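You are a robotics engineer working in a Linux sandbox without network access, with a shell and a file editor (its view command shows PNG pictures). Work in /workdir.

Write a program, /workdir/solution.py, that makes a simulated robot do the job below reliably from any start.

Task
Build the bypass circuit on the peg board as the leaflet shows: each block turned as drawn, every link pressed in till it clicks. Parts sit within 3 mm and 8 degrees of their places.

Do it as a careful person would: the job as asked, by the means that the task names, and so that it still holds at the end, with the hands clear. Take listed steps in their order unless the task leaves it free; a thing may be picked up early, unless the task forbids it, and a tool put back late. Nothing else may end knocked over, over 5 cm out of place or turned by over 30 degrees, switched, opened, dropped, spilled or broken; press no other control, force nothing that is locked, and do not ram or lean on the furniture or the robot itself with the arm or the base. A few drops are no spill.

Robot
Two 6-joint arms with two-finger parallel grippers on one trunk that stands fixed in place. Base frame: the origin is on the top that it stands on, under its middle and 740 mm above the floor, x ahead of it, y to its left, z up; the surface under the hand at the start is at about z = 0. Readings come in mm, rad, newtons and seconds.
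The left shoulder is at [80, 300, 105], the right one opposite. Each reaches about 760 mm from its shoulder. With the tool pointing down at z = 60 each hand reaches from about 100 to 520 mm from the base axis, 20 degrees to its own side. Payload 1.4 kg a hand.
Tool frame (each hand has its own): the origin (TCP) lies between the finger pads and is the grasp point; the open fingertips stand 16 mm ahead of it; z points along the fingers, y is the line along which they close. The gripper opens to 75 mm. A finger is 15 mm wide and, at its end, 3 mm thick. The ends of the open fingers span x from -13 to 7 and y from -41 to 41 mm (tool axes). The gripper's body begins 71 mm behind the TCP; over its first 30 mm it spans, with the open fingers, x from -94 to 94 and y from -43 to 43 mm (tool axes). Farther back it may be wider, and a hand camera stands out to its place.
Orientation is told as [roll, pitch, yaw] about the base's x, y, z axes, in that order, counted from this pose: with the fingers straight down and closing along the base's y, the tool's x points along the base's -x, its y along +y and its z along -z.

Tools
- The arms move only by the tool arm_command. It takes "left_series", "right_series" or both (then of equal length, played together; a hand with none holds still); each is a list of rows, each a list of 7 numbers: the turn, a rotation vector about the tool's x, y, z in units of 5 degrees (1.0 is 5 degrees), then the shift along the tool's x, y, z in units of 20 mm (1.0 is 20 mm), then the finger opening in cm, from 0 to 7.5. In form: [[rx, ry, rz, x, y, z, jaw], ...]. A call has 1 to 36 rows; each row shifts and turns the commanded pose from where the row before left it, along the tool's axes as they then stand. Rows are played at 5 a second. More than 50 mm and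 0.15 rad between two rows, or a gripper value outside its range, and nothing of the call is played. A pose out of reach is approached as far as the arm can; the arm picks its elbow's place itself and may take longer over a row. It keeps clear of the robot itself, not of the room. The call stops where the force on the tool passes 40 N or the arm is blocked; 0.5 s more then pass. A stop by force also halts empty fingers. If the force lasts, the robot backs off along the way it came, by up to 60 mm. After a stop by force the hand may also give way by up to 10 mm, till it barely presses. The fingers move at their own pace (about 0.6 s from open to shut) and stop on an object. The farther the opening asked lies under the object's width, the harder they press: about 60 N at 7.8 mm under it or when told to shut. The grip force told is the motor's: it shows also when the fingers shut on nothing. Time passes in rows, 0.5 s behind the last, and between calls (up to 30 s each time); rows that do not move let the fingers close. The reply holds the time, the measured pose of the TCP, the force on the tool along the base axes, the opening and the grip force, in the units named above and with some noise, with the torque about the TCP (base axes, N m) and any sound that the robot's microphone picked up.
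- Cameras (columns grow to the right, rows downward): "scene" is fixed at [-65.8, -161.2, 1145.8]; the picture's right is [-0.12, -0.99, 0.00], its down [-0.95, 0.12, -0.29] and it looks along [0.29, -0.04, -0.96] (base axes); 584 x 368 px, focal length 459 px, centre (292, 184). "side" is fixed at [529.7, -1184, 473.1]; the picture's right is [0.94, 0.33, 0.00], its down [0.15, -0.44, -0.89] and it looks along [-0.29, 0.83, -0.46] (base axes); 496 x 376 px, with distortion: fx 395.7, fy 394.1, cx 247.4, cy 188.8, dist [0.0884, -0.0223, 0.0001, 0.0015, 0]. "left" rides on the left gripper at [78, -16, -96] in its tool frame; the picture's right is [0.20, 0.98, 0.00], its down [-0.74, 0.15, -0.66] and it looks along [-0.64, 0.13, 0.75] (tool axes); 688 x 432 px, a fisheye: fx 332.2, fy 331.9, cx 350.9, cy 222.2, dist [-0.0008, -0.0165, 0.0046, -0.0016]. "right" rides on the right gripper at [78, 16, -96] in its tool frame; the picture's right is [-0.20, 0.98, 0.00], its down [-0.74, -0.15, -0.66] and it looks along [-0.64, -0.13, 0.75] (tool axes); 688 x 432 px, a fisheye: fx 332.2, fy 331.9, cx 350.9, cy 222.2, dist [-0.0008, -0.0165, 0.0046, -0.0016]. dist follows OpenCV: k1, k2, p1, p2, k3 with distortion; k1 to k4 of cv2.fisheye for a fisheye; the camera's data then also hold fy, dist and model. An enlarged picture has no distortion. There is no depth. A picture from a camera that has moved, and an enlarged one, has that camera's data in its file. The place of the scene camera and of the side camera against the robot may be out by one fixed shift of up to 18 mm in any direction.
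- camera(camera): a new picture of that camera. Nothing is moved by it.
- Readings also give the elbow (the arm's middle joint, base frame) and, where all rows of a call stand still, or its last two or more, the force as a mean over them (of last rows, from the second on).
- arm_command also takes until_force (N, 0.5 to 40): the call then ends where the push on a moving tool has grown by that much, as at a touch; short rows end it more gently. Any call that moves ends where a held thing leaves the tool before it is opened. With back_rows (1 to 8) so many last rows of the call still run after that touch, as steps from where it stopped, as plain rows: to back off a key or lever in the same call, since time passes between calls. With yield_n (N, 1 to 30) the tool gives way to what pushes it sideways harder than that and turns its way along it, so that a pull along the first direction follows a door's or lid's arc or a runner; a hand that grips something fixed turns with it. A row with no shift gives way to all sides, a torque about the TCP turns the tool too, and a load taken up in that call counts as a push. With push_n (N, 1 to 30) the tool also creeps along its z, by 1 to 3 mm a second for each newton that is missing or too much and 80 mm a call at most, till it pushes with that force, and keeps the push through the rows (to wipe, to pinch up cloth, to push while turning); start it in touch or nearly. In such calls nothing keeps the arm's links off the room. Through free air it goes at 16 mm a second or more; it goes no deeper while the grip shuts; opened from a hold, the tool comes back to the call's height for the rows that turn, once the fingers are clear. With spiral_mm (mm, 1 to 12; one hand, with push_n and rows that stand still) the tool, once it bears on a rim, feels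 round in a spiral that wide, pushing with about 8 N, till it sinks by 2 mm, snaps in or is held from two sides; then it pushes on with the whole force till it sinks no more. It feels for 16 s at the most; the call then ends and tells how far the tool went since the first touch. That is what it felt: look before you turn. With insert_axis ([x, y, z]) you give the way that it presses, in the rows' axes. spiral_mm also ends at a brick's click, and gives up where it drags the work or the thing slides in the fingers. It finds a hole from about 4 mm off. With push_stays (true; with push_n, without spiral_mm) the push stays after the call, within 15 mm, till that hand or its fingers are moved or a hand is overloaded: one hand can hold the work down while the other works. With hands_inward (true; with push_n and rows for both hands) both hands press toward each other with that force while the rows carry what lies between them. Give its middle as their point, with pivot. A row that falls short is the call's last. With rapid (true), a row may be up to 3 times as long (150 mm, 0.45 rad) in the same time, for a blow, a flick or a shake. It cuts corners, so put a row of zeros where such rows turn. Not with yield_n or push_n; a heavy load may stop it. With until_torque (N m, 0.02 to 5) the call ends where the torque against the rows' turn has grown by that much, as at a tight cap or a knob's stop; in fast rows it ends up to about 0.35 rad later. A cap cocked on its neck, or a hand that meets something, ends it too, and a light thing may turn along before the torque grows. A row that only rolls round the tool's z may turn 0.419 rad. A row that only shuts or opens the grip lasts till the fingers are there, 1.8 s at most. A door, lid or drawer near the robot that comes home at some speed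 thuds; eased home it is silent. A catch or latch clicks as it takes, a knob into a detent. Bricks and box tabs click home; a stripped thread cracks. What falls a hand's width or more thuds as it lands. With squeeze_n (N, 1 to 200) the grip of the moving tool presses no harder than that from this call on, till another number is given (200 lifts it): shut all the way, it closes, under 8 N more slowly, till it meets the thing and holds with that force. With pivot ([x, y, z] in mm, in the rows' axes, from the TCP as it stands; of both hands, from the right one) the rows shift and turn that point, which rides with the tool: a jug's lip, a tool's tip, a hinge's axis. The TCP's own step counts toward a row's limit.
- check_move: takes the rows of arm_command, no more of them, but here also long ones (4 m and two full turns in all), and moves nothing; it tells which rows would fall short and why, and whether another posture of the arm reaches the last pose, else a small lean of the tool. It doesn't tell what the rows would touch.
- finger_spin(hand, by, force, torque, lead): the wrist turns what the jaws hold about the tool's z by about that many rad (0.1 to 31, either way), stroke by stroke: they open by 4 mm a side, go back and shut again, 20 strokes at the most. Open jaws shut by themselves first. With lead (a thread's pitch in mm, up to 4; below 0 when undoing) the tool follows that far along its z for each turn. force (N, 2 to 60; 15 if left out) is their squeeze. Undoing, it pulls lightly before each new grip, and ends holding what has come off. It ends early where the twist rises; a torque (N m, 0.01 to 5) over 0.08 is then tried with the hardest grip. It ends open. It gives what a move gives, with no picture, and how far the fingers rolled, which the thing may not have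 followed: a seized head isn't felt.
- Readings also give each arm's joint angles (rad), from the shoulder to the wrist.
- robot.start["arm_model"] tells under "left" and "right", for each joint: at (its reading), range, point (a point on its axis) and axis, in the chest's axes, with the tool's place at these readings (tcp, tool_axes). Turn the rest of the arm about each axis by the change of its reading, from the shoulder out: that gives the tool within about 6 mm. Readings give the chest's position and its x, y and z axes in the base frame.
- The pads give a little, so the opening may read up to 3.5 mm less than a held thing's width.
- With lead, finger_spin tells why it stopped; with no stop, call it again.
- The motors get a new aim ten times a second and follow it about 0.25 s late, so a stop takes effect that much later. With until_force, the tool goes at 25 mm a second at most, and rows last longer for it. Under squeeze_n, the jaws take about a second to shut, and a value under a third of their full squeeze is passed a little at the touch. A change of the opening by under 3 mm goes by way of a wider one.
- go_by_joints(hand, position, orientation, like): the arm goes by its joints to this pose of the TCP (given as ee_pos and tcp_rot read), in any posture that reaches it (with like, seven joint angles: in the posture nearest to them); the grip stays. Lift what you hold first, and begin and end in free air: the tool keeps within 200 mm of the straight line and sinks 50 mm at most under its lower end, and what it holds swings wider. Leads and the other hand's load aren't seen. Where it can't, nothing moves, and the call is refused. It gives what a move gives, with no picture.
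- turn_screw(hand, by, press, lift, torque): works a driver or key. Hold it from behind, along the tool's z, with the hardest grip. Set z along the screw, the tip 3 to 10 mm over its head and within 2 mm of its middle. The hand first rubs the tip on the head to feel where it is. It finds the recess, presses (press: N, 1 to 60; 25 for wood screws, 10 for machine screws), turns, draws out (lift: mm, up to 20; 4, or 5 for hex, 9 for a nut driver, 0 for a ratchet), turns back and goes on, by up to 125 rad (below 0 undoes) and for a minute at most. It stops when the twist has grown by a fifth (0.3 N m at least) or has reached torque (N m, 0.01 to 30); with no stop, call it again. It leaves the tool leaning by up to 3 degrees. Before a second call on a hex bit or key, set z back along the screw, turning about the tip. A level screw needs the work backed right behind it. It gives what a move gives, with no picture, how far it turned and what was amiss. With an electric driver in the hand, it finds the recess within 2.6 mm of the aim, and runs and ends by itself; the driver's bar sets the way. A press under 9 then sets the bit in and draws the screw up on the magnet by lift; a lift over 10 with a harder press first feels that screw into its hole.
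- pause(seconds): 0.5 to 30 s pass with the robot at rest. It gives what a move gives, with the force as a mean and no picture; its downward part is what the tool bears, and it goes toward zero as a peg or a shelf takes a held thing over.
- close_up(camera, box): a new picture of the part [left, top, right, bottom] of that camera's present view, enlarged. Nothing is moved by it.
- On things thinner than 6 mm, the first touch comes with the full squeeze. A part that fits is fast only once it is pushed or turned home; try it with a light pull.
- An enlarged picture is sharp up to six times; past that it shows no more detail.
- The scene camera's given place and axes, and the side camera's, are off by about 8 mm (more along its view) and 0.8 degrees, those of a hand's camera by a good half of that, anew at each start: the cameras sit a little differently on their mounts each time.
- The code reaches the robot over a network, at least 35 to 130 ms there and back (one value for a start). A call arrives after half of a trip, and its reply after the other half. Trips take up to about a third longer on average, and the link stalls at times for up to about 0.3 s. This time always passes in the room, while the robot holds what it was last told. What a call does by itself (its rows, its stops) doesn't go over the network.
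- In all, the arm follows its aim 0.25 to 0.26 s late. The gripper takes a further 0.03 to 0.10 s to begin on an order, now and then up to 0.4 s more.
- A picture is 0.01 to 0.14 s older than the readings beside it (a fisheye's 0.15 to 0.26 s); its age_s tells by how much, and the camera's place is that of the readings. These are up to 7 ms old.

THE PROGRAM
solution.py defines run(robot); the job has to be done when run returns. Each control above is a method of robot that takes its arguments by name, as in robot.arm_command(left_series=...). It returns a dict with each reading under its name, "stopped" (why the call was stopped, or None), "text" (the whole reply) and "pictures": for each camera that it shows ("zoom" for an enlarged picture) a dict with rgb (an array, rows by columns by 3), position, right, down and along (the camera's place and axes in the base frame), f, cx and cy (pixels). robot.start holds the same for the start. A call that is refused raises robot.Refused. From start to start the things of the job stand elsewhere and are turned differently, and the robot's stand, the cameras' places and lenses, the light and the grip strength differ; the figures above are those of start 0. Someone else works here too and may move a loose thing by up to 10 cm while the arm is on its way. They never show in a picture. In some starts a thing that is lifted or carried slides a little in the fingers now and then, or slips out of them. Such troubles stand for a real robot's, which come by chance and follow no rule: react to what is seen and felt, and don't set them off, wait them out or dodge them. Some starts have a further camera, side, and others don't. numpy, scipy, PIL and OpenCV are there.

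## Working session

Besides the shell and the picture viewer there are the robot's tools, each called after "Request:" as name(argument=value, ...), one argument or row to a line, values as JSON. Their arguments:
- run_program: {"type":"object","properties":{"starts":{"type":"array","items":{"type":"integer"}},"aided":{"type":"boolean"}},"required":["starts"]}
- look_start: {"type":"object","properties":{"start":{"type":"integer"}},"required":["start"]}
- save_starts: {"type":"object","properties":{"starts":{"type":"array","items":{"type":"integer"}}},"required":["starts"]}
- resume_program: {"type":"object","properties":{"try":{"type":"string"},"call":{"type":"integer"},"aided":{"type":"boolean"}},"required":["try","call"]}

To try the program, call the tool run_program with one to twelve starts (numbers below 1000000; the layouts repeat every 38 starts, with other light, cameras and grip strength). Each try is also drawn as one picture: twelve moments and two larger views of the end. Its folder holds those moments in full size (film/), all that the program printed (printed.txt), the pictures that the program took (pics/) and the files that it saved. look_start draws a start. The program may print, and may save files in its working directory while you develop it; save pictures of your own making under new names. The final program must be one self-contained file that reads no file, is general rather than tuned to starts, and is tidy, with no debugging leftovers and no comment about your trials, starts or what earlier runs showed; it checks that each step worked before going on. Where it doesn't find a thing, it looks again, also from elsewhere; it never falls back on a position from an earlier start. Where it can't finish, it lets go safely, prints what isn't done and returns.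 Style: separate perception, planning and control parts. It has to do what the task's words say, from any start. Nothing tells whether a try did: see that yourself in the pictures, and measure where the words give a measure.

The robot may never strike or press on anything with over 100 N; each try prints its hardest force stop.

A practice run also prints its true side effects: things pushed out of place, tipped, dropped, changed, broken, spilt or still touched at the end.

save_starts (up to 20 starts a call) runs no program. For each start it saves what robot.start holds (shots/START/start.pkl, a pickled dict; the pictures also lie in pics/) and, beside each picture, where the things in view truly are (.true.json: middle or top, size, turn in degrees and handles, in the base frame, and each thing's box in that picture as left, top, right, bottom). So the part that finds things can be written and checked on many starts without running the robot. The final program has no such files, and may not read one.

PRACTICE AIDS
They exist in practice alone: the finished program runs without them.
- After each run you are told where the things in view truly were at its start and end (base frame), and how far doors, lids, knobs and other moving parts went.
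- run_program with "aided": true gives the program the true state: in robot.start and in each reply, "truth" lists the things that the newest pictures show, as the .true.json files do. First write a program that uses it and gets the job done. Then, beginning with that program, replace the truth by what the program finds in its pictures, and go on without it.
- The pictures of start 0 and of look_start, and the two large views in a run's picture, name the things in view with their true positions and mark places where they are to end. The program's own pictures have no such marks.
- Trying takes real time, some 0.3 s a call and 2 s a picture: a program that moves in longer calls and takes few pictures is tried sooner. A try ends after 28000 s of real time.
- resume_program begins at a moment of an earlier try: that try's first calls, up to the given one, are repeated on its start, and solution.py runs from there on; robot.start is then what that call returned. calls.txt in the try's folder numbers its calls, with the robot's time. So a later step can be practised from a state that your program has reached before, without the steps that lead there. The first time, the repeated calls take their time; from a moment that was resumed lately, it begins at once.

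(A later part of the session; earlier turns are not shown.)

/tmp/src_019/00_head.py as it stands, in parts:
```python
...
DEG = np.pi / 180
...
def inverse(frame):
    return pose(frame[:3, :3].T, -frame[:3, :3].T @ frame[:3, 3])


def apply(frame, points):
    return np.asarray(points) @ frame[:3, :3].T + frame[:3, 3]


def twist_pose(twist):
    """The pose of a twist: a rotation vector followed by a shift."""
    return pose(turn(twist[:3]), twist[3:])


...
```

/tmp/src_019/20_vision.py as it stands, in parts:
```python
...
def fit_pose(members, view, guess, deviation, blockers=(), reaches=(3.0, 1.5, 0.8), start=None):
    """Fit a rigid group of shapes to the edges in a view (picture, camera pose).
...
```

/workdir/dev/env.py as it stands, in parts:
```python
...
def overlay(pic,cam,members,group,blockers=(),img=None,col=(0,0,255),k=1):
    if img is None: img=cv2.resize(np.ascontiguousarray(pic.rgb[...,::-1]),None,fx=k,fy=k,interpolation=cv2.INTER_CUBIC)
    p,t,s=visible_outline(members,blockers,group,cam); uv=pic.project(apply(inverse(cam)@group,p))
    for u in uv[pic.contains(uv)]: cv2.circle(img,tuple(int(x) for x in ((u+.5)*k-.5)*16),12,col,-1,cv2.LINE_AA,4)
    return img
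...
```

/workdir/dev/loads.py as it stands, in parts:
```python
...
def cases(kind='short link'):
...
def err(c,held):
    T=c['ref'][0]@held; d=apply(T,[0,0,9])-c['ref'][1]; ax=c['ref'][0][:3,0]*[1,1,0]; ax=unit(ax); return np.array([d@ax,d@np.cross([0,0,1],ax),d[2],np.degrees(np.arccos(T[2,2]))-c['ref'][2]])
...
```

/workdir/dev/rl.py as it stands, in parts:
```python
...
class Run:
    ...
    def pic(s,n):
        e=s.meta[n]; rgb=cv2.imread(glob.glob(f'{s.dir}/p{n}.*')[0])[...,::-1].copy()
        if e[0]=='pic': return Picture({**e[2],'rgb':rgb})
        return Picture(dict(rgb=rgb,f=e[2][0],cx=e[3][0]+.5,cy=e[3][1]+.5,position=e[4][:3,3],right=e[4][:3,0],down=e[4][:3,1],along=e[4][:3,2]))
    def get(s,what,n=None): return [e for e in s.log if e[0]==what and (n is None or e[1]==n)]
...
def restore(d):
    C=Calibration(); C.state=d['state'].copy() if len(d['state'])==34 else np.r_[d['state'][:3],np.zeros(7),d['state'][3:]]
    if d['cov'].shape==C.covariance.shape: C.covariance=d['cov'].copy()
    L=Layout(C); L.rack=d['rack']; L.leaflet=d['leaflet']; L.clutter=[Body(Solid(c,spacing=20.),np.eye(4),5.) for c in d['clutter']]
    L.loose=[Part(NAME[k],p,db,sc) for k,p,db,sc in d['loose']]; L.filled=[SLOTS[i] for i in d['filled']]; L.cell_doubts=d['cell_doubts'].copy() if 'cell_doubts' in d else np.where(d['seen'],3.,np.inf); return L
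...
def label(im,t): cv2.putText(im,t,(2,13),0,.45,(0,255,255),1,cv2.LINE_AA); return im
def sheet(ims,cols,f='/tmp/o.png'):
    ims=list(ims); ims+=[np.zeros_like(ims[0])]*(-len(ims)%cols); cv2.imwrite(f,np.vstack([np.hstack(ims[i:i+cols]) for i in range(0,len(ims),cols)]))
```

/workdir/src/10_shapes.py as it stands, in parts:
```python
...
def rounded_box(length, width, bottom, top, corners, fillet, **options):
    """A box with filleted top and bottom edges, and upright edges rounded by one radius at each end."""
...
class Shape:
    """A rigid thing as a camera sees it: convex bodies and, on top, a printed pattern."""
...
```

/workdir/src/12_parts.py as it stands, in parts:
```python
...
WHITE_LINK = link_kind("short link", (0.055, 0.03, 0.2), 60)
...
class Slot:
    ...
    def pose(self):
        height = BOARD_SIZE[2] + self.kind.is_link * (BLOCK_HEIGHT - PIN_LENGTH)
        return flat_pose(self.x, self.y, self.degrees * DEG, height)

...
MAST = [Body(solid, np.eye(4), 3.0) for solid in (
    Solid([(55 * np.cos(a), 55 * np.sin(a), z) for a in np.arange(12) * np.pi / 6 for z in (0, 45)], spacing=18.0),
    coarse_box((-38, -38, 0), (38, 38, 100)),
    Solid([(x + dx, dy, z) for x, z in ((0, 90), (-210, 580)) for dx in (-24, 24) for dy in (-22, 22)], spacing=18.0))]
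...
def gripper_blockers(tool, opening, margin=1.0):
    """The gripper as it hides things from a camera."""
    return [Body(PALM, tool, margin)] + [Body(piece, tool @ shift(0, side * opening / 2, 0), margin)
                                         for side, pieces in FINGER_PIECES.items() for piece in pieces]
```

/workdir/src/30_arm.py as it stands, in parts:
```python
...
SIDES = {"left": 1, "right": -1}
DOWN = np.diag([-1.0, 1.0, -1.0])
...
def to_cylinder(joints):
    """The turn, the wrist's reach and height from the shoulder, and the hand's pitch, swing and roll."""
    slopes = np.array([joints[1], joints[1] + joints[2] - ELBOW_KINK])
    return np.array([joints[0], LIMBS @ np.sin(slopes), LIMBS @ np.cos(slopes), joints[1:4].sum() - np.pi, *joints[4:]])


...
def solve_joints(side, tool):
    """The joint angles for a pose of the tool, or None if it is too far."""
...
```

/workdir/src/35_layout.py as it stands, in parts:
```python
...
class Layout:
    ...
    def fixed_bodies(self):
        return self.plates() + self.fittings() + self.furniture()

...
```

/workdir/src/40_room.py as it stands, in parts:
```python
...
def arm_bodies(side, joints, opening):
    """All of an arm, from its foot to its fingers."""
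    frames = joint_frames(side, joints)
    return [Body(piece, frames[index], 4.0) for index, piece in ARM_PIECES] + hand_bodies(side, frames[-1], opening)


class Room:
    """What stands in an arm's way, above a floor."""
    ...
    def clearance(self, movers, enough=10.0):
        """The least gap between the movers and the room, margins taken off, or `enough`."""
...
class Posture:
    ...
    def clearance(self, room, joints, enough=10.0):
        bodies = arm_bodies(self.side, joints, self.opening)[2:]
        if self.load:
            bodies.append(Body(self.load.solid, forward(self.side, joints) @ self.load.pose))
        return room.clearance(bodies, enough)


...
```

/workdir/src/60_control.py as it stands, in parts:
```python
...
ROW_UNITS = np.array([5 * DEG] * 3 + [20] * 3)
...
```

```bash
cd /workdir/dev; export OMP_NUM_THREADS=1; cat > t.py <<'E'
from rl import *
np.set_printoptions(precision=2,suppress=True,linewidth=200)
r=Run('021_start9')
def told(a,s): return pose(Rotation.from_euler("xyz", a[s + "_tcp_rot"]).as_matrix() @ DOWN,a[s + "_ee_pos"])
T=told(r.get('cmd',1163)[0][3],'right')
L=restore(r.get('before',1161)[0][5])
for row in r.get('cmd',1164)[0][2]['right_series']:
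    T=T@twist_pose(np.array(row[:6])*ROW_UNITS); q=solve_joints(-1,T); B=arm_bodies(-1,q,75)
    print(T[:3,3].round(),q,'r %.0f'%(20+to_cylinder(q)[1]),'mast %.0f'%Room(MAST).clearance(B[2:],99),'own %.0f %.0f'%(Room(B[:1]).clearance(B[5:],99),Room(B[1:2]).clearance(B[5:],99)),'fixed %.0f'%Room(L.fixed_bodies()).clearance(B[2:],99))
print(r.get('cmd',1164)[0][3]['stopped'])
T=told(r.get('cmd',1060)[0][3] if r.get('cmd',1060) else r.get('cmd',1062)[0][3],'right'); qr=solve_joints(-1,T)
for n in (1062,1065):
    ql=solve_joints(1,told(r.get('cmd',n)[0][3],'left')); A,B=arm_bodies(1,ql,30),arm_bodies(-1,qr,57)
    print(np.array([[Room([b]).clearance([a],200) for b in B] for a in A]).round().astype(int)[4:,4:])
E
python3 t.py; ls ../runs/021_start9 | grep -v "^p[0-9]"; grep -n "^116[3-5]\|^ *116[3-5]" ../runs/021_start9/calls.txt | cut -c1-300
```

```text
[  38. -122.  162.] [ 1.52 -0.15  1.83  1.5   0.19  0.01] r 232 mast 23 own 99 39 fixed 23
[  27. -127.  161.] [ 1.58 -0.16  1.85  1.5   0.18 -0.04] r 229 mast 22 own 99 38 fixed 22
[  16. -132.  161.] [ 1.63 -0.17  1.86  1.5   0.18 -0.09] r 226 mast 11 own 99 38 fixed 11
[   5. -138.  160.] [ 1.69 -0.18  1.87  1.5   0.18 -0.14] r 223 mast 7 own 99 38 fixed 7
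[  -5. -145.  159.] [ 1.74 -0.19  1.89  1.5   0.17 -0.19] r 221 mast 10 own 99 38 fixed 10
[ -14. -152.  159.] [ 1.8  -0.2   1.9   1.5   0.17 -0.25] r 218 mast 16 own 99 39 fixed 16
[ -23. -159.  158.] [ 1.85 -0.21  1.91  1.5   0.17 -0.3 ] r 215 mast 23 own 79 41 fixed 23
[ -32. -167.  157.] [ 1.91 -0.22  1.93  1.5   0.17 -0.35] r 212 mast 30 own 81 42 fixed 30
[ -32. -167.  157.] [ 1.91 -0.22  1.93  1.5   0.17 -0.35] r 212 mast 30 own 81 42 fixed 30
[ -34. -189.  145.] [ 1.96 -0.25  2.01  1.5   0.17 -0.39] r 207 mast 35 own 71 36 fixed 35
[ -36. -207.  133.] [ 2.   -0.27  2.09  1.49  0.18 -0.43] r 202 mast 38 own 56 31 fixed 38
[ -40. -220.  118.] [ 2.05 -0.29  2.17  1.44  0.19 -0.48] r 196 mast 38 own 48 23 fixed 38
[ -43. -232.  103.] [ 2.1  -0.3   2.24  1.39  0.2  -0.52] r 191 mast 40 own 39 13 fixed 40
[ -44. -245.   89.] [ 2.15 -0.32  2.32  1.34  0.21 -0.57] r 186 mast 44 own 31 3 fixed 44
[ -44. -245.   89.] [ 2.15 -0.32  2.32  1.34  0.21 -0.57] r 186 mast 44 own 31 3 fixed 44
stopped in row 15 (right hand): the force on the tool passed its limit at 40 N (the readings are from after the stop); the commanded pose is now the measured one
[[ 57  40  19  40  32  24  58  53  51 156  83]
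 [ 64  50  23  31  30  28  72  70  68 125  89]
 [ 72  57  46  17  16  19  49  50  53 115  81]
 [200 200 100  77  79 109  72  71  92 200 200]
 [106 104  93  76  78  76  58  57  60 200 124]
 [116  97  89  74  73  71  87  89 107 200 140]
 [200  90  84  42  54  69  72  71  89 200  87]
 [ 72  58  61  27  26  50  58  57  60 104  58]
 [110  85  70  38  40  55  73  72  82 138  99]
 [200 200 146 144 144 136 200 200 200 200 200]
 [119 121  87  88  92  79 124 123 120 200 126]]
[[ 56  40  19  39  32  23  57  52  50 156  83]
 [ 65  50  23  29  28  27  72  69  69 127  89]
 [ 72  56  46  17  16  20  49  49  52 117  82]
 [200 200  98  77  80 109  71  70  94 200 200]
 [106 104  93  76  78  77  57  56  60 200 126]
 [118  96  89  74  74  72  86  89 105 200 137]
 [200  89  85  41  55  70  71  70  87 200  87]
 [ 71  57  62  27  26  51  57  56  60 102  57]
 [112  82  71  37  39  55  72  71  81 134  96]
 [200 200 145 144 143 135 200 200 200 200 200]
 [119 120  86  87  91  79 124 123 120 200 125]]
calls.txt
film
film.png
log.pkl
out.txt
pics
printed.txt
solution.py
1163:1163 1800.3 s arm_command
1164:1164 1803.8 s arm_command
1165:1165 1804.9 s arm_command
```

```bash
cd /workdir/dev; export OMP_NUM_THREADS=1; cat > t.py <<'E'
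from rl import *
np.set_printoptions(precision=2,suppress=True,linewidth=200)
def told(a,s): return pose(Rotation.from_euler("xyz", a[s + "_tcp_rot"]).as_matrix() @ DOWN,a[s + "_ee_pos"])
out=[]
for d in glob.glob('/workdir/runs/02[01]*')+glob.glob('/workdir/runs/019*'):
    try: r=Run(d[14:])
    except Exception: continue
    for e in r.get('cmd'):
        for s,sd in SIDES.items():
            if s+'_series' in e[2]:
                q=solve_joints(sd,told(e[3],s))
                if q is None or to_cylinder(q)[1]>260: continue
                B=arm_bodies(sd,q,e[3][s+'_grip_width']); c=[Room(B[:2]).clearance([b],40) for b in B[4:]]
                if min(c)<22: out.append((round(min(c)),4+int(np.argmin(c)),d[14:],e[1],s,q,e[3][s+'_ft_force']))
for o in sorted(out,key=lambda o:o[0])[:25]: print(*o)
E
python3 t.py; cat plansim.py
```

```text
-17 14 019_start17 719 left [ 0.04 -0.03  2.47  1.11 -0.09  0.25] [2.2, 0.1, 2.4]
-16 14 019_start17 717 left [ 0.03 -0.04  2.46  1.12 -0.09  0.25] [0.6, 0.0, 0.8]
-16 14 019_start17 718 left [ 0.03 -0.03  2.47  1.11 -0.09  0.25] [0.6, -1.1, 0.4]
-15 14 021_start17 441 left [ 0.04 -0.    2.46  1.12 -0.09  0.23] [0.1, 1.0, 1.1]
-14 14 021_start17 442 left [ 0.04 -0.    2.46  1.11 -0.09  0.24] [-0.1, 0.1, 1.4]
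-14 14 021_start17 443 left [ 0.03 -0.    2.46  1.11 -0.09  0.25] [1.1, 0.4, 1.2]
-14 14 019_start17 716 left [ 0.03 -0.04  2.45  1.13 -0.09  0.24] [-0.3, 1.0, -0.8]
-12 14 021_start17 440 left [ 0.05 -0.    2.44  1.13 -0.09  0.23] [-0.3, -0.4, -0.2]
-11 14 019_start17 715 left [ 0.04 -0.04  2.42  1.17 -0.08  0.24] [0.3, 0.2, 0.4]
-11 14 019_start2 1012 right [-0.75 -0.15  2.44  1.14  0.05 -0.3 ] [-0.5, 0.2, -0.4]
-11 14 019_start2 1013 right [-0.75 -0.15  2.43  1.14  0.05 -0.3 ] [0.3, 0.5, 0.9]
-11 14 019_start2 1014 right [-0.76 -0.15  2.44  1.14  0.06 -0.3 ] [1.1, -1.2, 2.9]
-10 13 019_start2 261 right [ 0.77 -0.09  2.41  1.1   0.06 -0.21] [0.2, -0.1, 0.8]
-10 13 019_start2 262 right [ 0.77 -0.09  2.42  1.1   0.06 -0.21] [1.8, 0.6, 0.6]
-10 14 019_start2 1011 right [-0.76 -0.16  2.43  1.16  0.06 -0.3 ] [-0.6, -0.3, 0.2]
-9 14 021_start11 925 right [-0.17 -0.58  2.63  0.88 -0.33 -0.84] [0.5, 0.9, 2.7]
-9 14 021_start11 926 right [-0.17 -0.59  2.64  0.88 -0.33 -0.83] [-0.1, 0.2, 0.6]
-9 13 019_start2 259 right [ 0.76 -0.09  2.4   1.12  0.06 -0.21] [0.5, 0.6, -0.6]
-9 13 019_start2 260 right [ 0.76 -0.09  2.41  1.1   0.06 -0.21] [-0.2, -0.9, 0.1]
-8 14 021_start17 439 left [ 0.05 -0.02  2.41  1.17 -0.09  0.23] [0.7, 0.2, 1.1]
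-8 14 019_start2 251 right [ 0.84 -0.39  2.41  1.17  0.   -0.31] [0.3, -0.1, -0.1]
-7 13 019_start2 258 right [ 0.76 -0.09  2.37  1.15  0.06 -0.21] [0.6, -0.8, 0.0]
-6 13 021_start17 438 left [ 0.06 -0.02  2.37  1.23 -0.09  0.23] [1.2, 0.2, -0.4]
-6 14 021_start11 923 right [-0.17 -0.61  2.61  0.92 -0.33 -0.84] [0.7, 0.6, 0.3]
-6 14 021_start11 924 right [-0.17 -0.6   2.62  0.9  -0.33 -0.84] [0.4, 1.5, 1.3]
from data import *
def layout(n):
    d=pickle.load(open(f'/tmp/lay{n}.pkl','rb')); C=Calibration(); C.state=d['state']; L=Layout(C); L.rack=d['rack']; L.leaflet=d['leaflet']
    L.clutter=[Body(Solid(c,spacing=20.),np.eye(4),5.) for c in d['clutter']]
    T=truth(n); L.loose=[Part(NAME[k],p,1.) for k,p in d['loose'] if k=='long link'][:4]
    for t in T:
        k=NAME[t['name']]; m=[p for kk,p in d['loose'] if kk==k.name and np.hypot(*(apply(p,k.centre)[:2]-t['centre'][:2]))<12 and (att(p)=='up')==(t['tilt']<30)]
        L.loose.append(Part(k,m[0] if m else flat_pose(*t['centre'][:2],t['yaw']*DEG),1.))
    L.open_table=np.mgrid[100:520:25,-650:600:25].reshape(2,-1).T.astype(float); return L
def sim(n):
    L=layout(n); J={s:parked(s) for s in (1,-1)}; log=''; t0=time.time(); tp=0
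    def move(side,q,op,load=None,skip=None):
        nonlocal log,tp
        t=time.time(); room=Room(L.fixed_bodies()+[p.body for p in L.loose]+arm_bodies(-side,J[-side],75),floor=18.); path=find_path(Posture(side,np.zeros(6),op,load),room,J[side],q); tp+=time.time()-t
        if path is None: log+='!NOPATH '
        elif load:
            z=max(forward(side,j)[2,3] for j in path)
            if z>130: log+=f'^{z:.0f}'
        J[side]=q
    for step in (2,3,4):
        for it in range(40):
            slots=[s for s in SLOTS if s.step==step and s not in L.filled]; parts=[p for p in L.loose if any(s.kind is p.kind for s in slots)]
            if not parts: break
            plan=None
            for care in CARES:
                for direct in (True,False):
                    for p in parts:
                        plan=Planner(L,p,slots,J,care).plan(direct)
                        if plan: break
                    if plan: break
                if plan: break
            if not plan: log+=f'STUCK{[(p.kind.name,p.centre.round(),att(p.pose)) for p in parts]} '; [L.loose.remove(p) for p in parts]; break
            s,g,p=plan.side,plan.grasp,plan.part; log+='LR'[s<0]+('' if care is CARES[0] else f'c{CARES.index(care)}')+('' if g.cost<1 else f'({g.cost:.0f})')
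            if np.any(J[-s]!=parked(-s)): move(-s,parked(-s),75)
            move(s,plan.hover,looking_width(g)); L.loose.remove(p); d=Planner(L,p,slots,J,care).delivery(s,g)
            if d and d.taken:
                log+='H'; move(s,solve_joints(s,d.target@g.pose),g.width,Body(p.kind.bounds,inverse(g.pose))); move(-s,solve_joints(-s,d.target@d.taken.pose@shift(0,0,-MEETING_RUN)),40)
                J[-s]=solve_joints(-s,d.target@d.taken.pose); J[s]=solve_joints(s,d.target@g.pose@shift(0,0,-MEETING_RUN)); move(s,parked(s),g.width+18); s,g=-s,d.taken; d=Planner(L,p,slots,J,care).delivery(s,g,may_hand_over=False)
            if not d: log+='NODELIV '; continue
            move(s,solve_joints(s,lifted(d.target@g.pose,HOVER)),g.width,Body(p.kind.bounds,inverse(g.pose)))
            if d.slot: L.filled.append(d.slot); log+=' '
            else: L.loose.insert(0,Part(p.kind,d.target,1.)); log+='>'
    print(n,len(L.filled),'%.0fs/%.0fs'%(time.time()-t0,tp),log,flush=True)
if __name__=='__main__':
    for n in sys.argv[1:]: sim(int(n))
```

View /workdir/start0/pics/000_side.png

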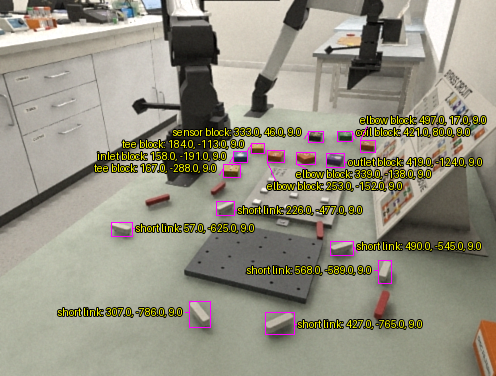

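```bash
cd /workdir/dev; export OMP_NUM_THREADS=1; cat > t.py <<'E'
from rl import *
np.set_printoptions(precision=2,suppress=True,linewidth=200)
r=Run('021_start9')
q=np.array([2.15,-0.32,2.32,1.34,0.21,-0.57]); B=arm_bodies(-1,q,75)
print([round(Room(B[:2]).clearance([b],60)) for b in B[4:]]); print([apply(b.pose,b.solid.centre).round() for b in B])
ns=[n for n,e in r.meta.items() if e[0]=='pic' and 1130<n<1300 and e[3]==-1]
for n in ns: print(n,r.meta[n][5][:3,3].round(),end='; ')
im=r.pic(1132).rgb[...,::-1]; print(im.shape); cv2.imwrite('/tmp/o.png',im[int(im.shape[0]*.55):,int(im.shape[1]*.3):int(im.shape[1]*.85)])
E
python3 t.py
```

```text
[60, 60, 29, 2, 8, 15, 47, 55, 60, 31, 11]
[array([  60., -300.,   52.]), array([  72., -319.,  233.]), array([  79., -330.,  370.]), array([  -3., -203.,  340.]), array([ -39., -149.,  271.]), array([ -34., -163.,  218.]), array([ -39., -181.,  154.]), array([  -4., -236.,   80.]), array([   6., -210.,  104.]), array([  11., -203.,  128.]), array([ -86., -234.,   85.]), array([ -92., -208.,  111.]), array([ -92., -201.,  135.]), array([ -55., -298.,  213.]), array([ -37., -253.,  207.])]
1136 [ 358. -202.   91.]; 1139 [ 276. -293.   89.]; 1143 [ 498. -429.   72.]; 1146 [ 362. -375.   87.]; 1149 [ 237. -237.   93.]; 1152 [ 399. -260.   93.]; 1155 [ 515. -600.   97.]; 1158 [ 246. -363.   90.]; 1161 [ 504. -443.   99.]; 1183 [ 492. -409.   95.]; 1187 [ 341. -784.   99.]; 1203 [ 358. -541.   92.]; 1206 [ 180. -661.   90.]; 1210 [ 383. -638.   92.]; 1213 [  44. -443.   92.]; 1216 [  37. -705.   93.]; 1219 [ 110. -805.   69.]; 1222 [ 315. -709.   86.]; 1238 [ 438. -344.   91.]; 1241 [ 239. -681.   89.]; 1244 [  -0. -639.   87.]; 1247 [ 110. -401.   90.]; 1251 [ 330. -137.   91.]; 1254 [285.  44.  94.]; 1258 [ 577. -500.  104.]; 1261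 [ 215. -836.   64.]; 1278 [  20. -499.   93.]; 1282 [ 415. -180.   89.]; 1285 [205.  99.  94.]; 1292 [ 459. -687.  100.]; 1296 [451. -82.  85.]; (1104, 1752, 3)
```

View /tmp/o.png

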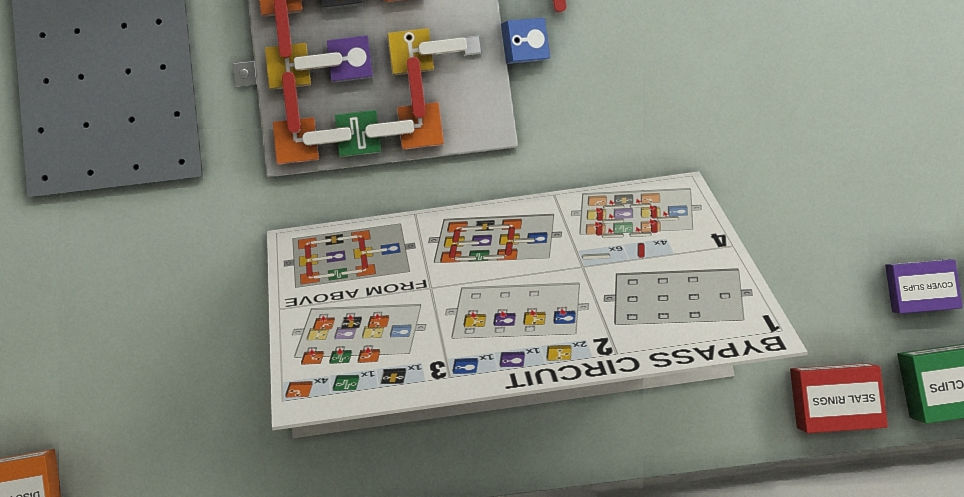

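```bash
cd /workdir/dev; export OMP_NUM_THREADS=1; cat > t.py <<'E'
from loads import *
np.set_printoptions(precision=1,suppress=True,linewidth=200)
C=cases(); S=[Shape([rounded_box(46,12,7,18,c,.7,spacing=.7,creases=True)]) for c in ((2.8,5),(5,2.8))]; ims=[]
for c in C:
    fing=gripper_blockers(c['tool'],c['op'],.7)
    F=[fit_pose([(s,c['prior'])],c['close'],c['tool'],np.array([.8*DEG,1.2*DEG,.8*DEG,2.5,.5,2.5]),fing,(3,1.5,.8,.6,.4)) for s in S]; k=int(F[1].score>F[0].score); f=F[k]
    held=inverse(c['tool'])@f.pose@c['prior']
    print(c['name'],c['n'],k*np.sign(c['prior'][0,0]) if k else -np.sign(c['prior'][0,0]),'%.2f %.2f'%(f.support,F[1-k].support),'prior',err(c,c['prior']),'got',err(c,c['got']),'new',err(c,held),'lean %.0f'%np.degrees(np.arctan2(c['prior'][0,2],-c['prior'][2,2])))
    if np.abs(err(c,held)[:3]).max()>1.6: ims.append(label(cv2.resize(overlay(c['close'][0],c['close'][1],[(S[k],c['prior'])],f.pose,fing,k=1),(460,460)),f"{c['name']} {c['n']}"))
sheet(ims[:3],3)
E
python3 t.py
```

```text
9 422 -1.0 0.88 0.71 prior [-2.6 -0.  -4.  -0.4] got [-1.7  0.1 -1.8 -0.9] new [-0.5  0.  -0.6  0.3] lean 13
9 461 -1.0 0.89 0.64 prior [-0.4 -0.4  0.2 -1.6] got [-0.8 -0.5  0.7 -1.7] new [-0.4 -0.6  1.  -1.2] lean 12
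9 494 -1.0 0.98 0.75 prior [ 0.3 -0.  -0.8 -0.7] got [-0.7  0.1 -0.4 -0.8] new [ 0.2 -0.   0.2 -0.1] lean 14
9 562 -1.0 0.97 0.78 prior [-0.9 -0.  -2.2 -0.4] got [-0.6 -0.  -0.2 -0.7] new [ 0.1 -0.2  0.3 -0. ] lean 14
9 594 1.0 0.86 0.76 prior [-1.4  0.8 -1.2 -0.4] got [ 0.7  0.4  0.6 -0.8] new [ 0.4  0.5  0.2 -0.6] lean 14
9 691 -1.0 0.87 0.86 prior [-1.2 -0.1 -0.3  0.6] got [ 0.2 -0.3  0.4  0.4] new [ 0.7 -0.3  0.   0.6] lean -14
17 564 1.0 0.94 0.74 prior [ 1.1 -0.1 -0.2 -0.4] got [ 0.4 -0.2 -0.1 -0.5] new [ 0.1 -0.2 -0.6 -0.3] lean 15
17 693 1.0 0.97 0.73 prior [ 2.3 -0.2  3.9 -1.3] got [ 0.9 -0.1  2.4 -1.3] new [ 0.4 -0.2  1.4 -1.4] lean 13
17 729 -1.0 0.90 0.71 prior [ 1.1 -0.3 -0.3  0.5] got [ 0.3 -0.5  0.3  0.2] new [-0.6 -0.3 -0.6  0.3] lean -14
17 757 1.0 0.92 0.71 prior [ 0.9 -0.1 -1.   0.9] got [ 0.6 -0.3 -0.3  0.7] new [-0.1 -0.1 -1.   0. ] lean 0
17 795 -1.0 0.81 0.75 prior [ 0.6 -0.7  1.8 -1.4] got [ 1.8 -0.4  0.5 -2.2] new [ 1.7 -0.3  0.3 -2.1] lean -39
17 913 -1.0 0.85 0.68 prior [ 2.9 -0.7  2.7 -1.1] got [ 2.4 -0.4  2.3 -1.7] new [ 2.1 -0.4  1.9 -1.7] lean -17
3 406 -1.0 0.93 0.70 prior [ 0.1 -0.  -1.6  0.7] got [-0.3 -0.4 -1.   0.5] new [ 0.5 -0.2 -0.3  0.8] lean 14
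3 458 -1.0 0.96 0.71 prior [ 0.6 -0.2 -1.9 -0.3] got [ 0.3 -0.3 -0.1 -0.6] new [ 0.7 -0.3 -0.  -0.4] lean 14
3 572 1.0 0.96 0.81 prior [-0.2  0.2 -0.9  0.1] got [ 1.2  0.3  1.2 -0.9] new [ 0.6  0.1  0.5 -0.9] lean 0
3 637 -1.0 0.93 0.82 prior [ 1.2  0.6 -0.4  0.1] got [ 0.2  0.2  0.3 -0.5] new [ 0.1  0.3 -0.  -0.5] lean -28
3 878 1.0 0.94 0.66 prior [ 3.4 -0.1  4.9 -2.5] got [ 1.1  0.2  2.6 -2.4] new [ 0.5  0.1  1.3 -2.5] lean 13
3 988 1.0 0.95 0.77 prior [ 0.7 -0.1 -1.  -0.5] got [ 0.9 -0.1  0.4 -0.5] new [ 0.4 -0.3 -0.4  0.1] lean 14
11 564 1.0 0.86 0.62 prior [ 0.5  0.2 -1.4 -0.4] got [ 0.6  0.  -0.  -0.7] new [ 0.3  0.1 -0.7 -0.7] lean 15
11 653 1.0 0.92 0.68 prior [ 0.8  0.4 -0.2  0.6] got [ 0.1  0.7 -0.8  0.2] new [ 0.1  0.4 -0.6  0.6] lean 13
11 684 1.0 0.84 0.75 prior [ 0.9 -0.2  0.5 -0.3] got [ 1.  -0.2  0.3 -0.7] new [ 0.5 -0.3 -0.6 -0.7] lean 14
11 721 1.0 0.82 0.73 prior [ 4.8  0.1  5.2 -5.1] got [ 2.2 -0.7  3.8 -5.8] new [ 1.6 -0.7  2.9 -5.8] lean 10
11 782 -1.0 0.89 0.66 prior [6.3 0.1 0.4 1.3] got [1.8 0.1 0.3 0.5] new [ 2.7 -0.1  0.6  0.9] lean -40
11 885 -1.0 0.93 0.67 prior [ 0.6 -0.2 -0.6 -0.6] got [ 0.3 -0.4  0.5 -0.9] new [ 0.1 -0.4 -0.  -0.9] lean 14
```

View /tmp/o.png

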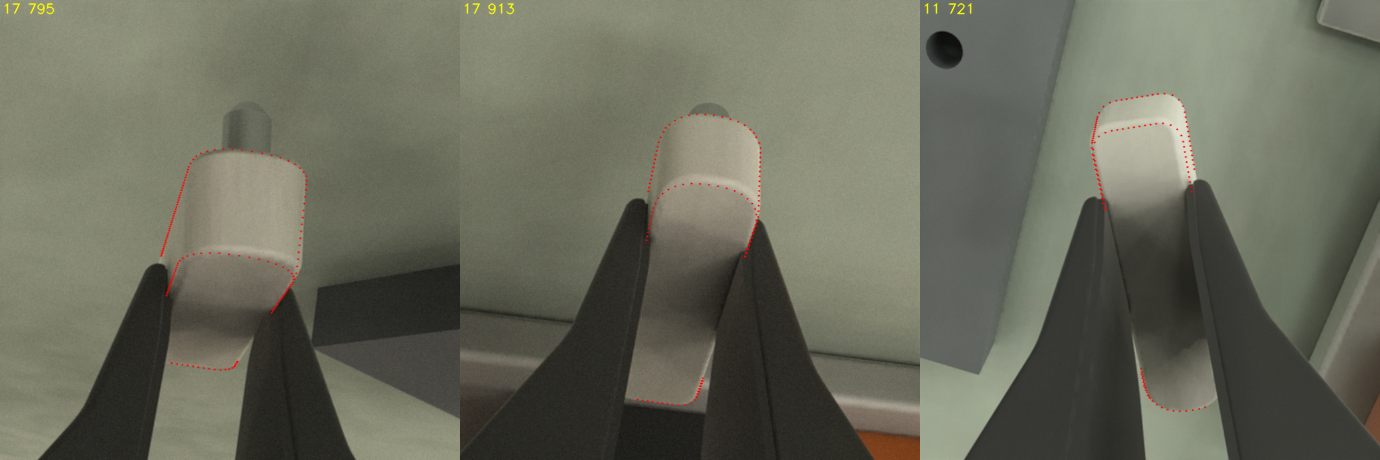

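```bash
cd /workdir/dev; export OMP_NUM_THREADS=1; cat > t.py <<'E'
from loads import *
np.set_printoptions(precision=2,suppress=True,linewidth=200)
C=cases(); pins=WHITE_LINK.shape.solids[1:]
for cor,fil,cre,pn,tilt,xz,w in [((2.8,5),.7,True,0,1.2,2.5,12),((2.8,5),.7,True,0,3,4,12),((2.8,5),.7,True,0,8,6,12),((2.8,5),.7,False,0,3,4,12),((2.8,5),.7,True,1,3,4,12),((2.8,5),.7,False,1,3,4,12),((2.8,5),.5,True,0,3,4,12),((2.5,5.5),.7,True,0,3,4,12),((2.8,5),.7,True,0,3,4,11.8),((2.8,5),.7,True,0,3,4,12.2)]:
    S=[Shape([rounded_box(46,w,7,18,c,fil,spacing=.7,creases=cre)]+pins*pn) for c in (cor,cor[::-1])]; E=[]; sup=[]
    for c in C:
        fing=gripper_blockers(c['tool'],c['op'],.7)
        f=max([fit_pose([(s,c['prior'])],c['close'],c['tool'],np.array([.8*DEG,tilt*DEG,.8*DEG,xz,.5,xz]),fing,(3,1.5,.8,.6,.4,.3,.3)) for s in S],key=lambda f:f.score)
        E.append(err(c,inverse(c['tool'])@f.pose@c['prior'])); sup.append(f.support)
    E=np.array(E); print(cor,fil,cre,pn,tilt,xz,w,'%.2f'%np.mean(sup),E.mean(0),E.std(0),np.abs(E).max(0))
E
python3 t.py
```

```text
(2.8, 5) 0.7 True 0 1.2 2.5 12 0.90 [ 0.42 -0.14  0.16 -0.64] [0.8  0.28 0.89 1.36] [2.58 0.66 2.86 5.77]
(2.8, 5) 0.7 True 0 3 4 12 0.90 [ 0.4  -0.14  0.21 -0.25] [0.69 0.28 0.74 1.2 ] [2.29 0.66 1.49 3.78]
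(2.8, 5) 0.7 True 0 8 6 12 0.90 [ 0.37 -0.15  0.22 -0.04] [0.68 0.28 0.76 1.03] [2.36 0.67 1.51 2.27]
(2.8, 5) 0.7 False 0 3 4 12 0.96 [ 0.34 -0.13  0.11 -0.55] [0.75 0.28 0.83 1.37] [2.12 0.68 2.97 5.6 ]
(2.8, 5) 0.7 True 1 3 4 12 0.90 [ 0.44 -0.15  0.23 -0.25] [0.69 0.28 0.73 1.2 ] [2.25 0.66 1.49 3.78]
(2.8, 5) 0.7 False 1 3 4 12 0.96 [ 0.39 -0.14  0.14 -0.56] [0.74 0.27 0.83 1.37] [2.06 0.68 2.97 5.6 ]
(2.8, 5) 0.5 True 0 3 4 12 0.91 [ 0.15 -0.12 -0.15 -0.23] [0.66 0.29 0.71 1.17] [1.42 0.69 1.68 3.53]
(2.5, 5.5) 0.7 True 0 3 4 12 0.88 [ 0.57 -0.16  0.45 -0.14] [0.76 0.27 0.68 1.1 ] [2.6  0.74 1.54 2.62]
(2.8, 5) 0.7 True 0 3 4 11.8 0.87 [ 0.86 -0.22  0.84 -0.01] [0.74 0.34 1.04 1.51] [3.05 0.76 2.26 5.16]
(2.8, 5) 0.7 True 0 3 4 12.2 0.91 [-0.11 -0.08 -0.38 -0.04] [0.7  0.3  0.74 1.12] [1.84 0.62 1.96 2.7 ]
```

```bash
cd /workdir/dev; sed -n '/^ 8[0-9][0-9] /,/^1051 /p' ../runs/021_start9/out.txt | grep -v "felt\|board p\|load p.* m \|FURTHER" | cut -c1-175 | tail -62
```

```text
 812 1268   load p811 10.1 new [-0.2 -0.4  0.2  0.1 -0.1 -2.7]
 812 1268  HANDOVER [330.   0. 140.]
 817 1279  RECOVER a call was refused: 7.6 is not a number from 0 to 7.5 [(74.9, array([-105.9,  483. ,  161.5])), (9.8, array([319.8,  12.4, 144.4]))]
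 822 1283  HANDOVER [330.   0. 140.]
 826 1286  RECOVER a call was refused: 7.6 is not a number from 0 to 7.5 [(74.9, array([-105.9,  483. ,  161.5])), (9.8, array([318.3,  10.5, 145.3]))]
 833 1299  SETDOWN [ 177.5 -230.     6. ] lie
 842 1309  plan 0s 1 ('R', 'lon(190,-230,6 lie 90 s245)', 'axis', 2, 'g0.0 c8.6 care0')
 845 1312   parts p845 1s lon(188,-231,5 lie 91 s238)
 845 1312  plan 0s 1 ('R', 'lon(188,-231,5 lie 91 s238)', 'axis', 2, 'g2.0 c10.7 care0')
 851 1320   grip off [ 0.   0.3  0.2  0.4  0.5 -0.1]
 856 1324   load p855 10.1 new [-0.1  0.8  0.6  1.9  0.2 -4.2]
 856 1324  HANDOVER [330.   0. 140.]
 861 1335  RECOVER a call was refused: 7.6 is not a number from 0 to 7.5 [(74.9, array([-105.9,  483. ,  161.5])), (10.1, array([318.9,   8.9, 144.1]))]
 866 1339  HANDOVER [330.   0. 140.]
 870 1342  RECOVER a call was refused: 7.6 is not a number from 0 to 7.5 [(74.9, array([-105.9,  483. ,  161.5])), (10.1, array([316.3,   9.6, 145.4]))]
 877 1354  SETDOWN [ 177.5 -230.     6. ] lie
 886 1365  plan 0s 1 ('R', 'lon(190,-230,6 lie 90 s238)', 'axis', 2, 'g0.0 c8.6 care0')
 889 1367   parts p889 1s lon(189,-230,5 lie 90 s272)
 889 1367  plan 0s 1 ('R', 'lon(189,-230,5 lie 90 s272)', 'axis', 2, 'g0.0 c9.9 care0')
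 895 1375   grip off [ 0.1  0.3 -0.   1.1 -0.8 -1.3]
 900 1379   load p899 10.1 new [ 0.2  0.2  0.5  0.7  0.3 -3. ]
 900 1379  HANDOVER [330.   0. 140.]
 905 1389  RECOVER a call was refused: 7.6 is not a number from 0 to 7.5 [(74.9, array([-105.9,  483. ,  161.5])), (9.8, array([320.1,  10.4, 145.5]))]
 910 1393  HANDOVER [330.   0. 140.]
 914 1396  RECOVER a call was refused: 7.6 is not a number from 0 to 7.5 [(74.9, array([-105.9,  483. ,  161.5])), (9.8, array([318.6,  10.2, 145. ]))]
 921 1409  SETDOWN [ 177.5 -230.     6. ] lie
 928 1416    ! stopped in row 2 (right hand): touch  10.0 [[0.5, 0.3, 2.6]]
 930 1419  plan 0s 1 ('R', 'lon(190,-230,6 lie 90 s272)', 'axis', 2, 'g0.0 c8.6 care0')
 933 1422   parts p933 1s lon(190,-231,5 lie 90 s269)
 933 1422  plan 0s 1 ('R', 'lon(190,-231,5 lie 90 s269)', 'axis', 2, 'g0.0 c9.7 care0')
 939 1430   grip off [ 0.3  0.2 -0.   0.1 -0.5 -1.1]
 944 1434   load p943 10.1 new [ 0.1  0.4  0.7  1.3  0.3 -2.4]
 944 1434  HANDOVER [330.   0. 140.]
 949 1443  RECOVER a call was refused: 7.6 is not a number from 0 to 7.5 [(74.9, array([-105.9,  483. ,  161.5])), (10.1, array([322.3,  13.2, 150. ]))]
 954 1447  HANDOVER [330.   0. 140.]
 958 1449  RECOVER a call was refused: 7.6 is not a number from 0 to 7.5 [(74.9, array([-105.9,  483. ,  161.5])), (9.8, array([321.6,  11.3, 146.5]))]
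 965 1461  SETDOWN [ 177.5 -230.     6. ] lie
 972 1468    ! stopped in row 2 (right hand): touch  10.0 [[0.8, 0.5, 2.6]]
 974 1471  plan 0s 1 ('R', 'lon(190,-230,6 lie 90 s269)', 'axis', 2, 'g0.0 c8.6 care0')
 977 1474   parts p977 1s lon(189,-231,5 lie 90 s264)
 977 1474  plan 0s 1 ('R', 'lon(189,-231,5 lie 90 s264)', 'axis', 2, 'g0.0 c9.9 care0')
 983 1482   grip off [ 0.3 -0.  -0.2  0.1 -1.4 -1.6]
 988 1486   load p987 10.1 new [-0.  -1.2  0.6  1.2 -0.  -2.5]
 988 1486  HANDOVER [330.   0. 140.]
 993 1496  RECOVER a call was refused: 7.6 is not a number from 0 to 7.5 [(74.9, array([-105.9,  483. ,  161.5])), (9.8, array([320.1,  12.4, 145.8]))]
 998 1500  HANDOVER [330.   0. 140.]
1002 1503  RECOVER a call was refused: 7.6 is not a number from 0 to 7.5 [(74.9, array([-105.9,  483. ,  161.5])), (9.8, array([317.7,  10.6, 145.2]))]
1009 1516  SETDOWN [ 177.5 -230.     6. ] lie
1018 1526  plan 0s 1 ('R', 'lon(190,-230,6 lie 90 s264)', 'axis', 2, 'g0.0 c8.6 care0')
1021 1528   parts p1021 1s lon(189,-229,6 lie 90 s258)
1021 1528  plan 0s 1 ('R', 'lon(189,-229,6 lie 90 s258)', 'axis', 2, 'g0.0 c9.7 care0')
1027 1536    ! stopped in row 2 (right hand): touch  10.0 [[-0.7, -1.3, 4.4]]
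1027 1536  RECOVER the right hand met something on its way [(74.9, array([-105.9,  483. ,  161.5])), (22.8, array([ 190. , -227.1,   18.6]))]
1030 1540  plan 0s 1 ('R', 'lon(189,-229,6 lie 90 s258)', 'axis', 2, 'g0.5 c10.3 care0')
1033 1544   parts p1033 1s lon(189,-230,5 lie 90 s242)
1033 1544  plan 0s 1 ('R', 'lon(189,-230,5 lie 90 s242)', 'axis', 2, 'g0.5 c10.5 care0')
1039 1552    ! stopped in row 2 (right hand): touch  10.0 [[-0.4, -3.4, 4.2]]
1039 1552  RECOVER the right hand met something on its way [(74.9, array([-105.9,  483. ,  161.5])), (22.8, array([ 189.1, -228.5,   20. ]))]
1042 1556  plan 0s 1 ('R', 'lon(189,-230,5 lie 90 s242)', 'axis', 0, 'g0.0 c10.5 care0')
1045 1562   parts p1045 1s lon(190,-229,5 lie 90 s172)
1045 1562  plan 0s 1 ('R', 'lon(190,-229,5 lie 90 s172)', 'axis', 0, 'g0.0 c8.5 care0')
1051 1570   grip off [ 0.3 -0.   0.2  0.5 -0.8  0.2]
```

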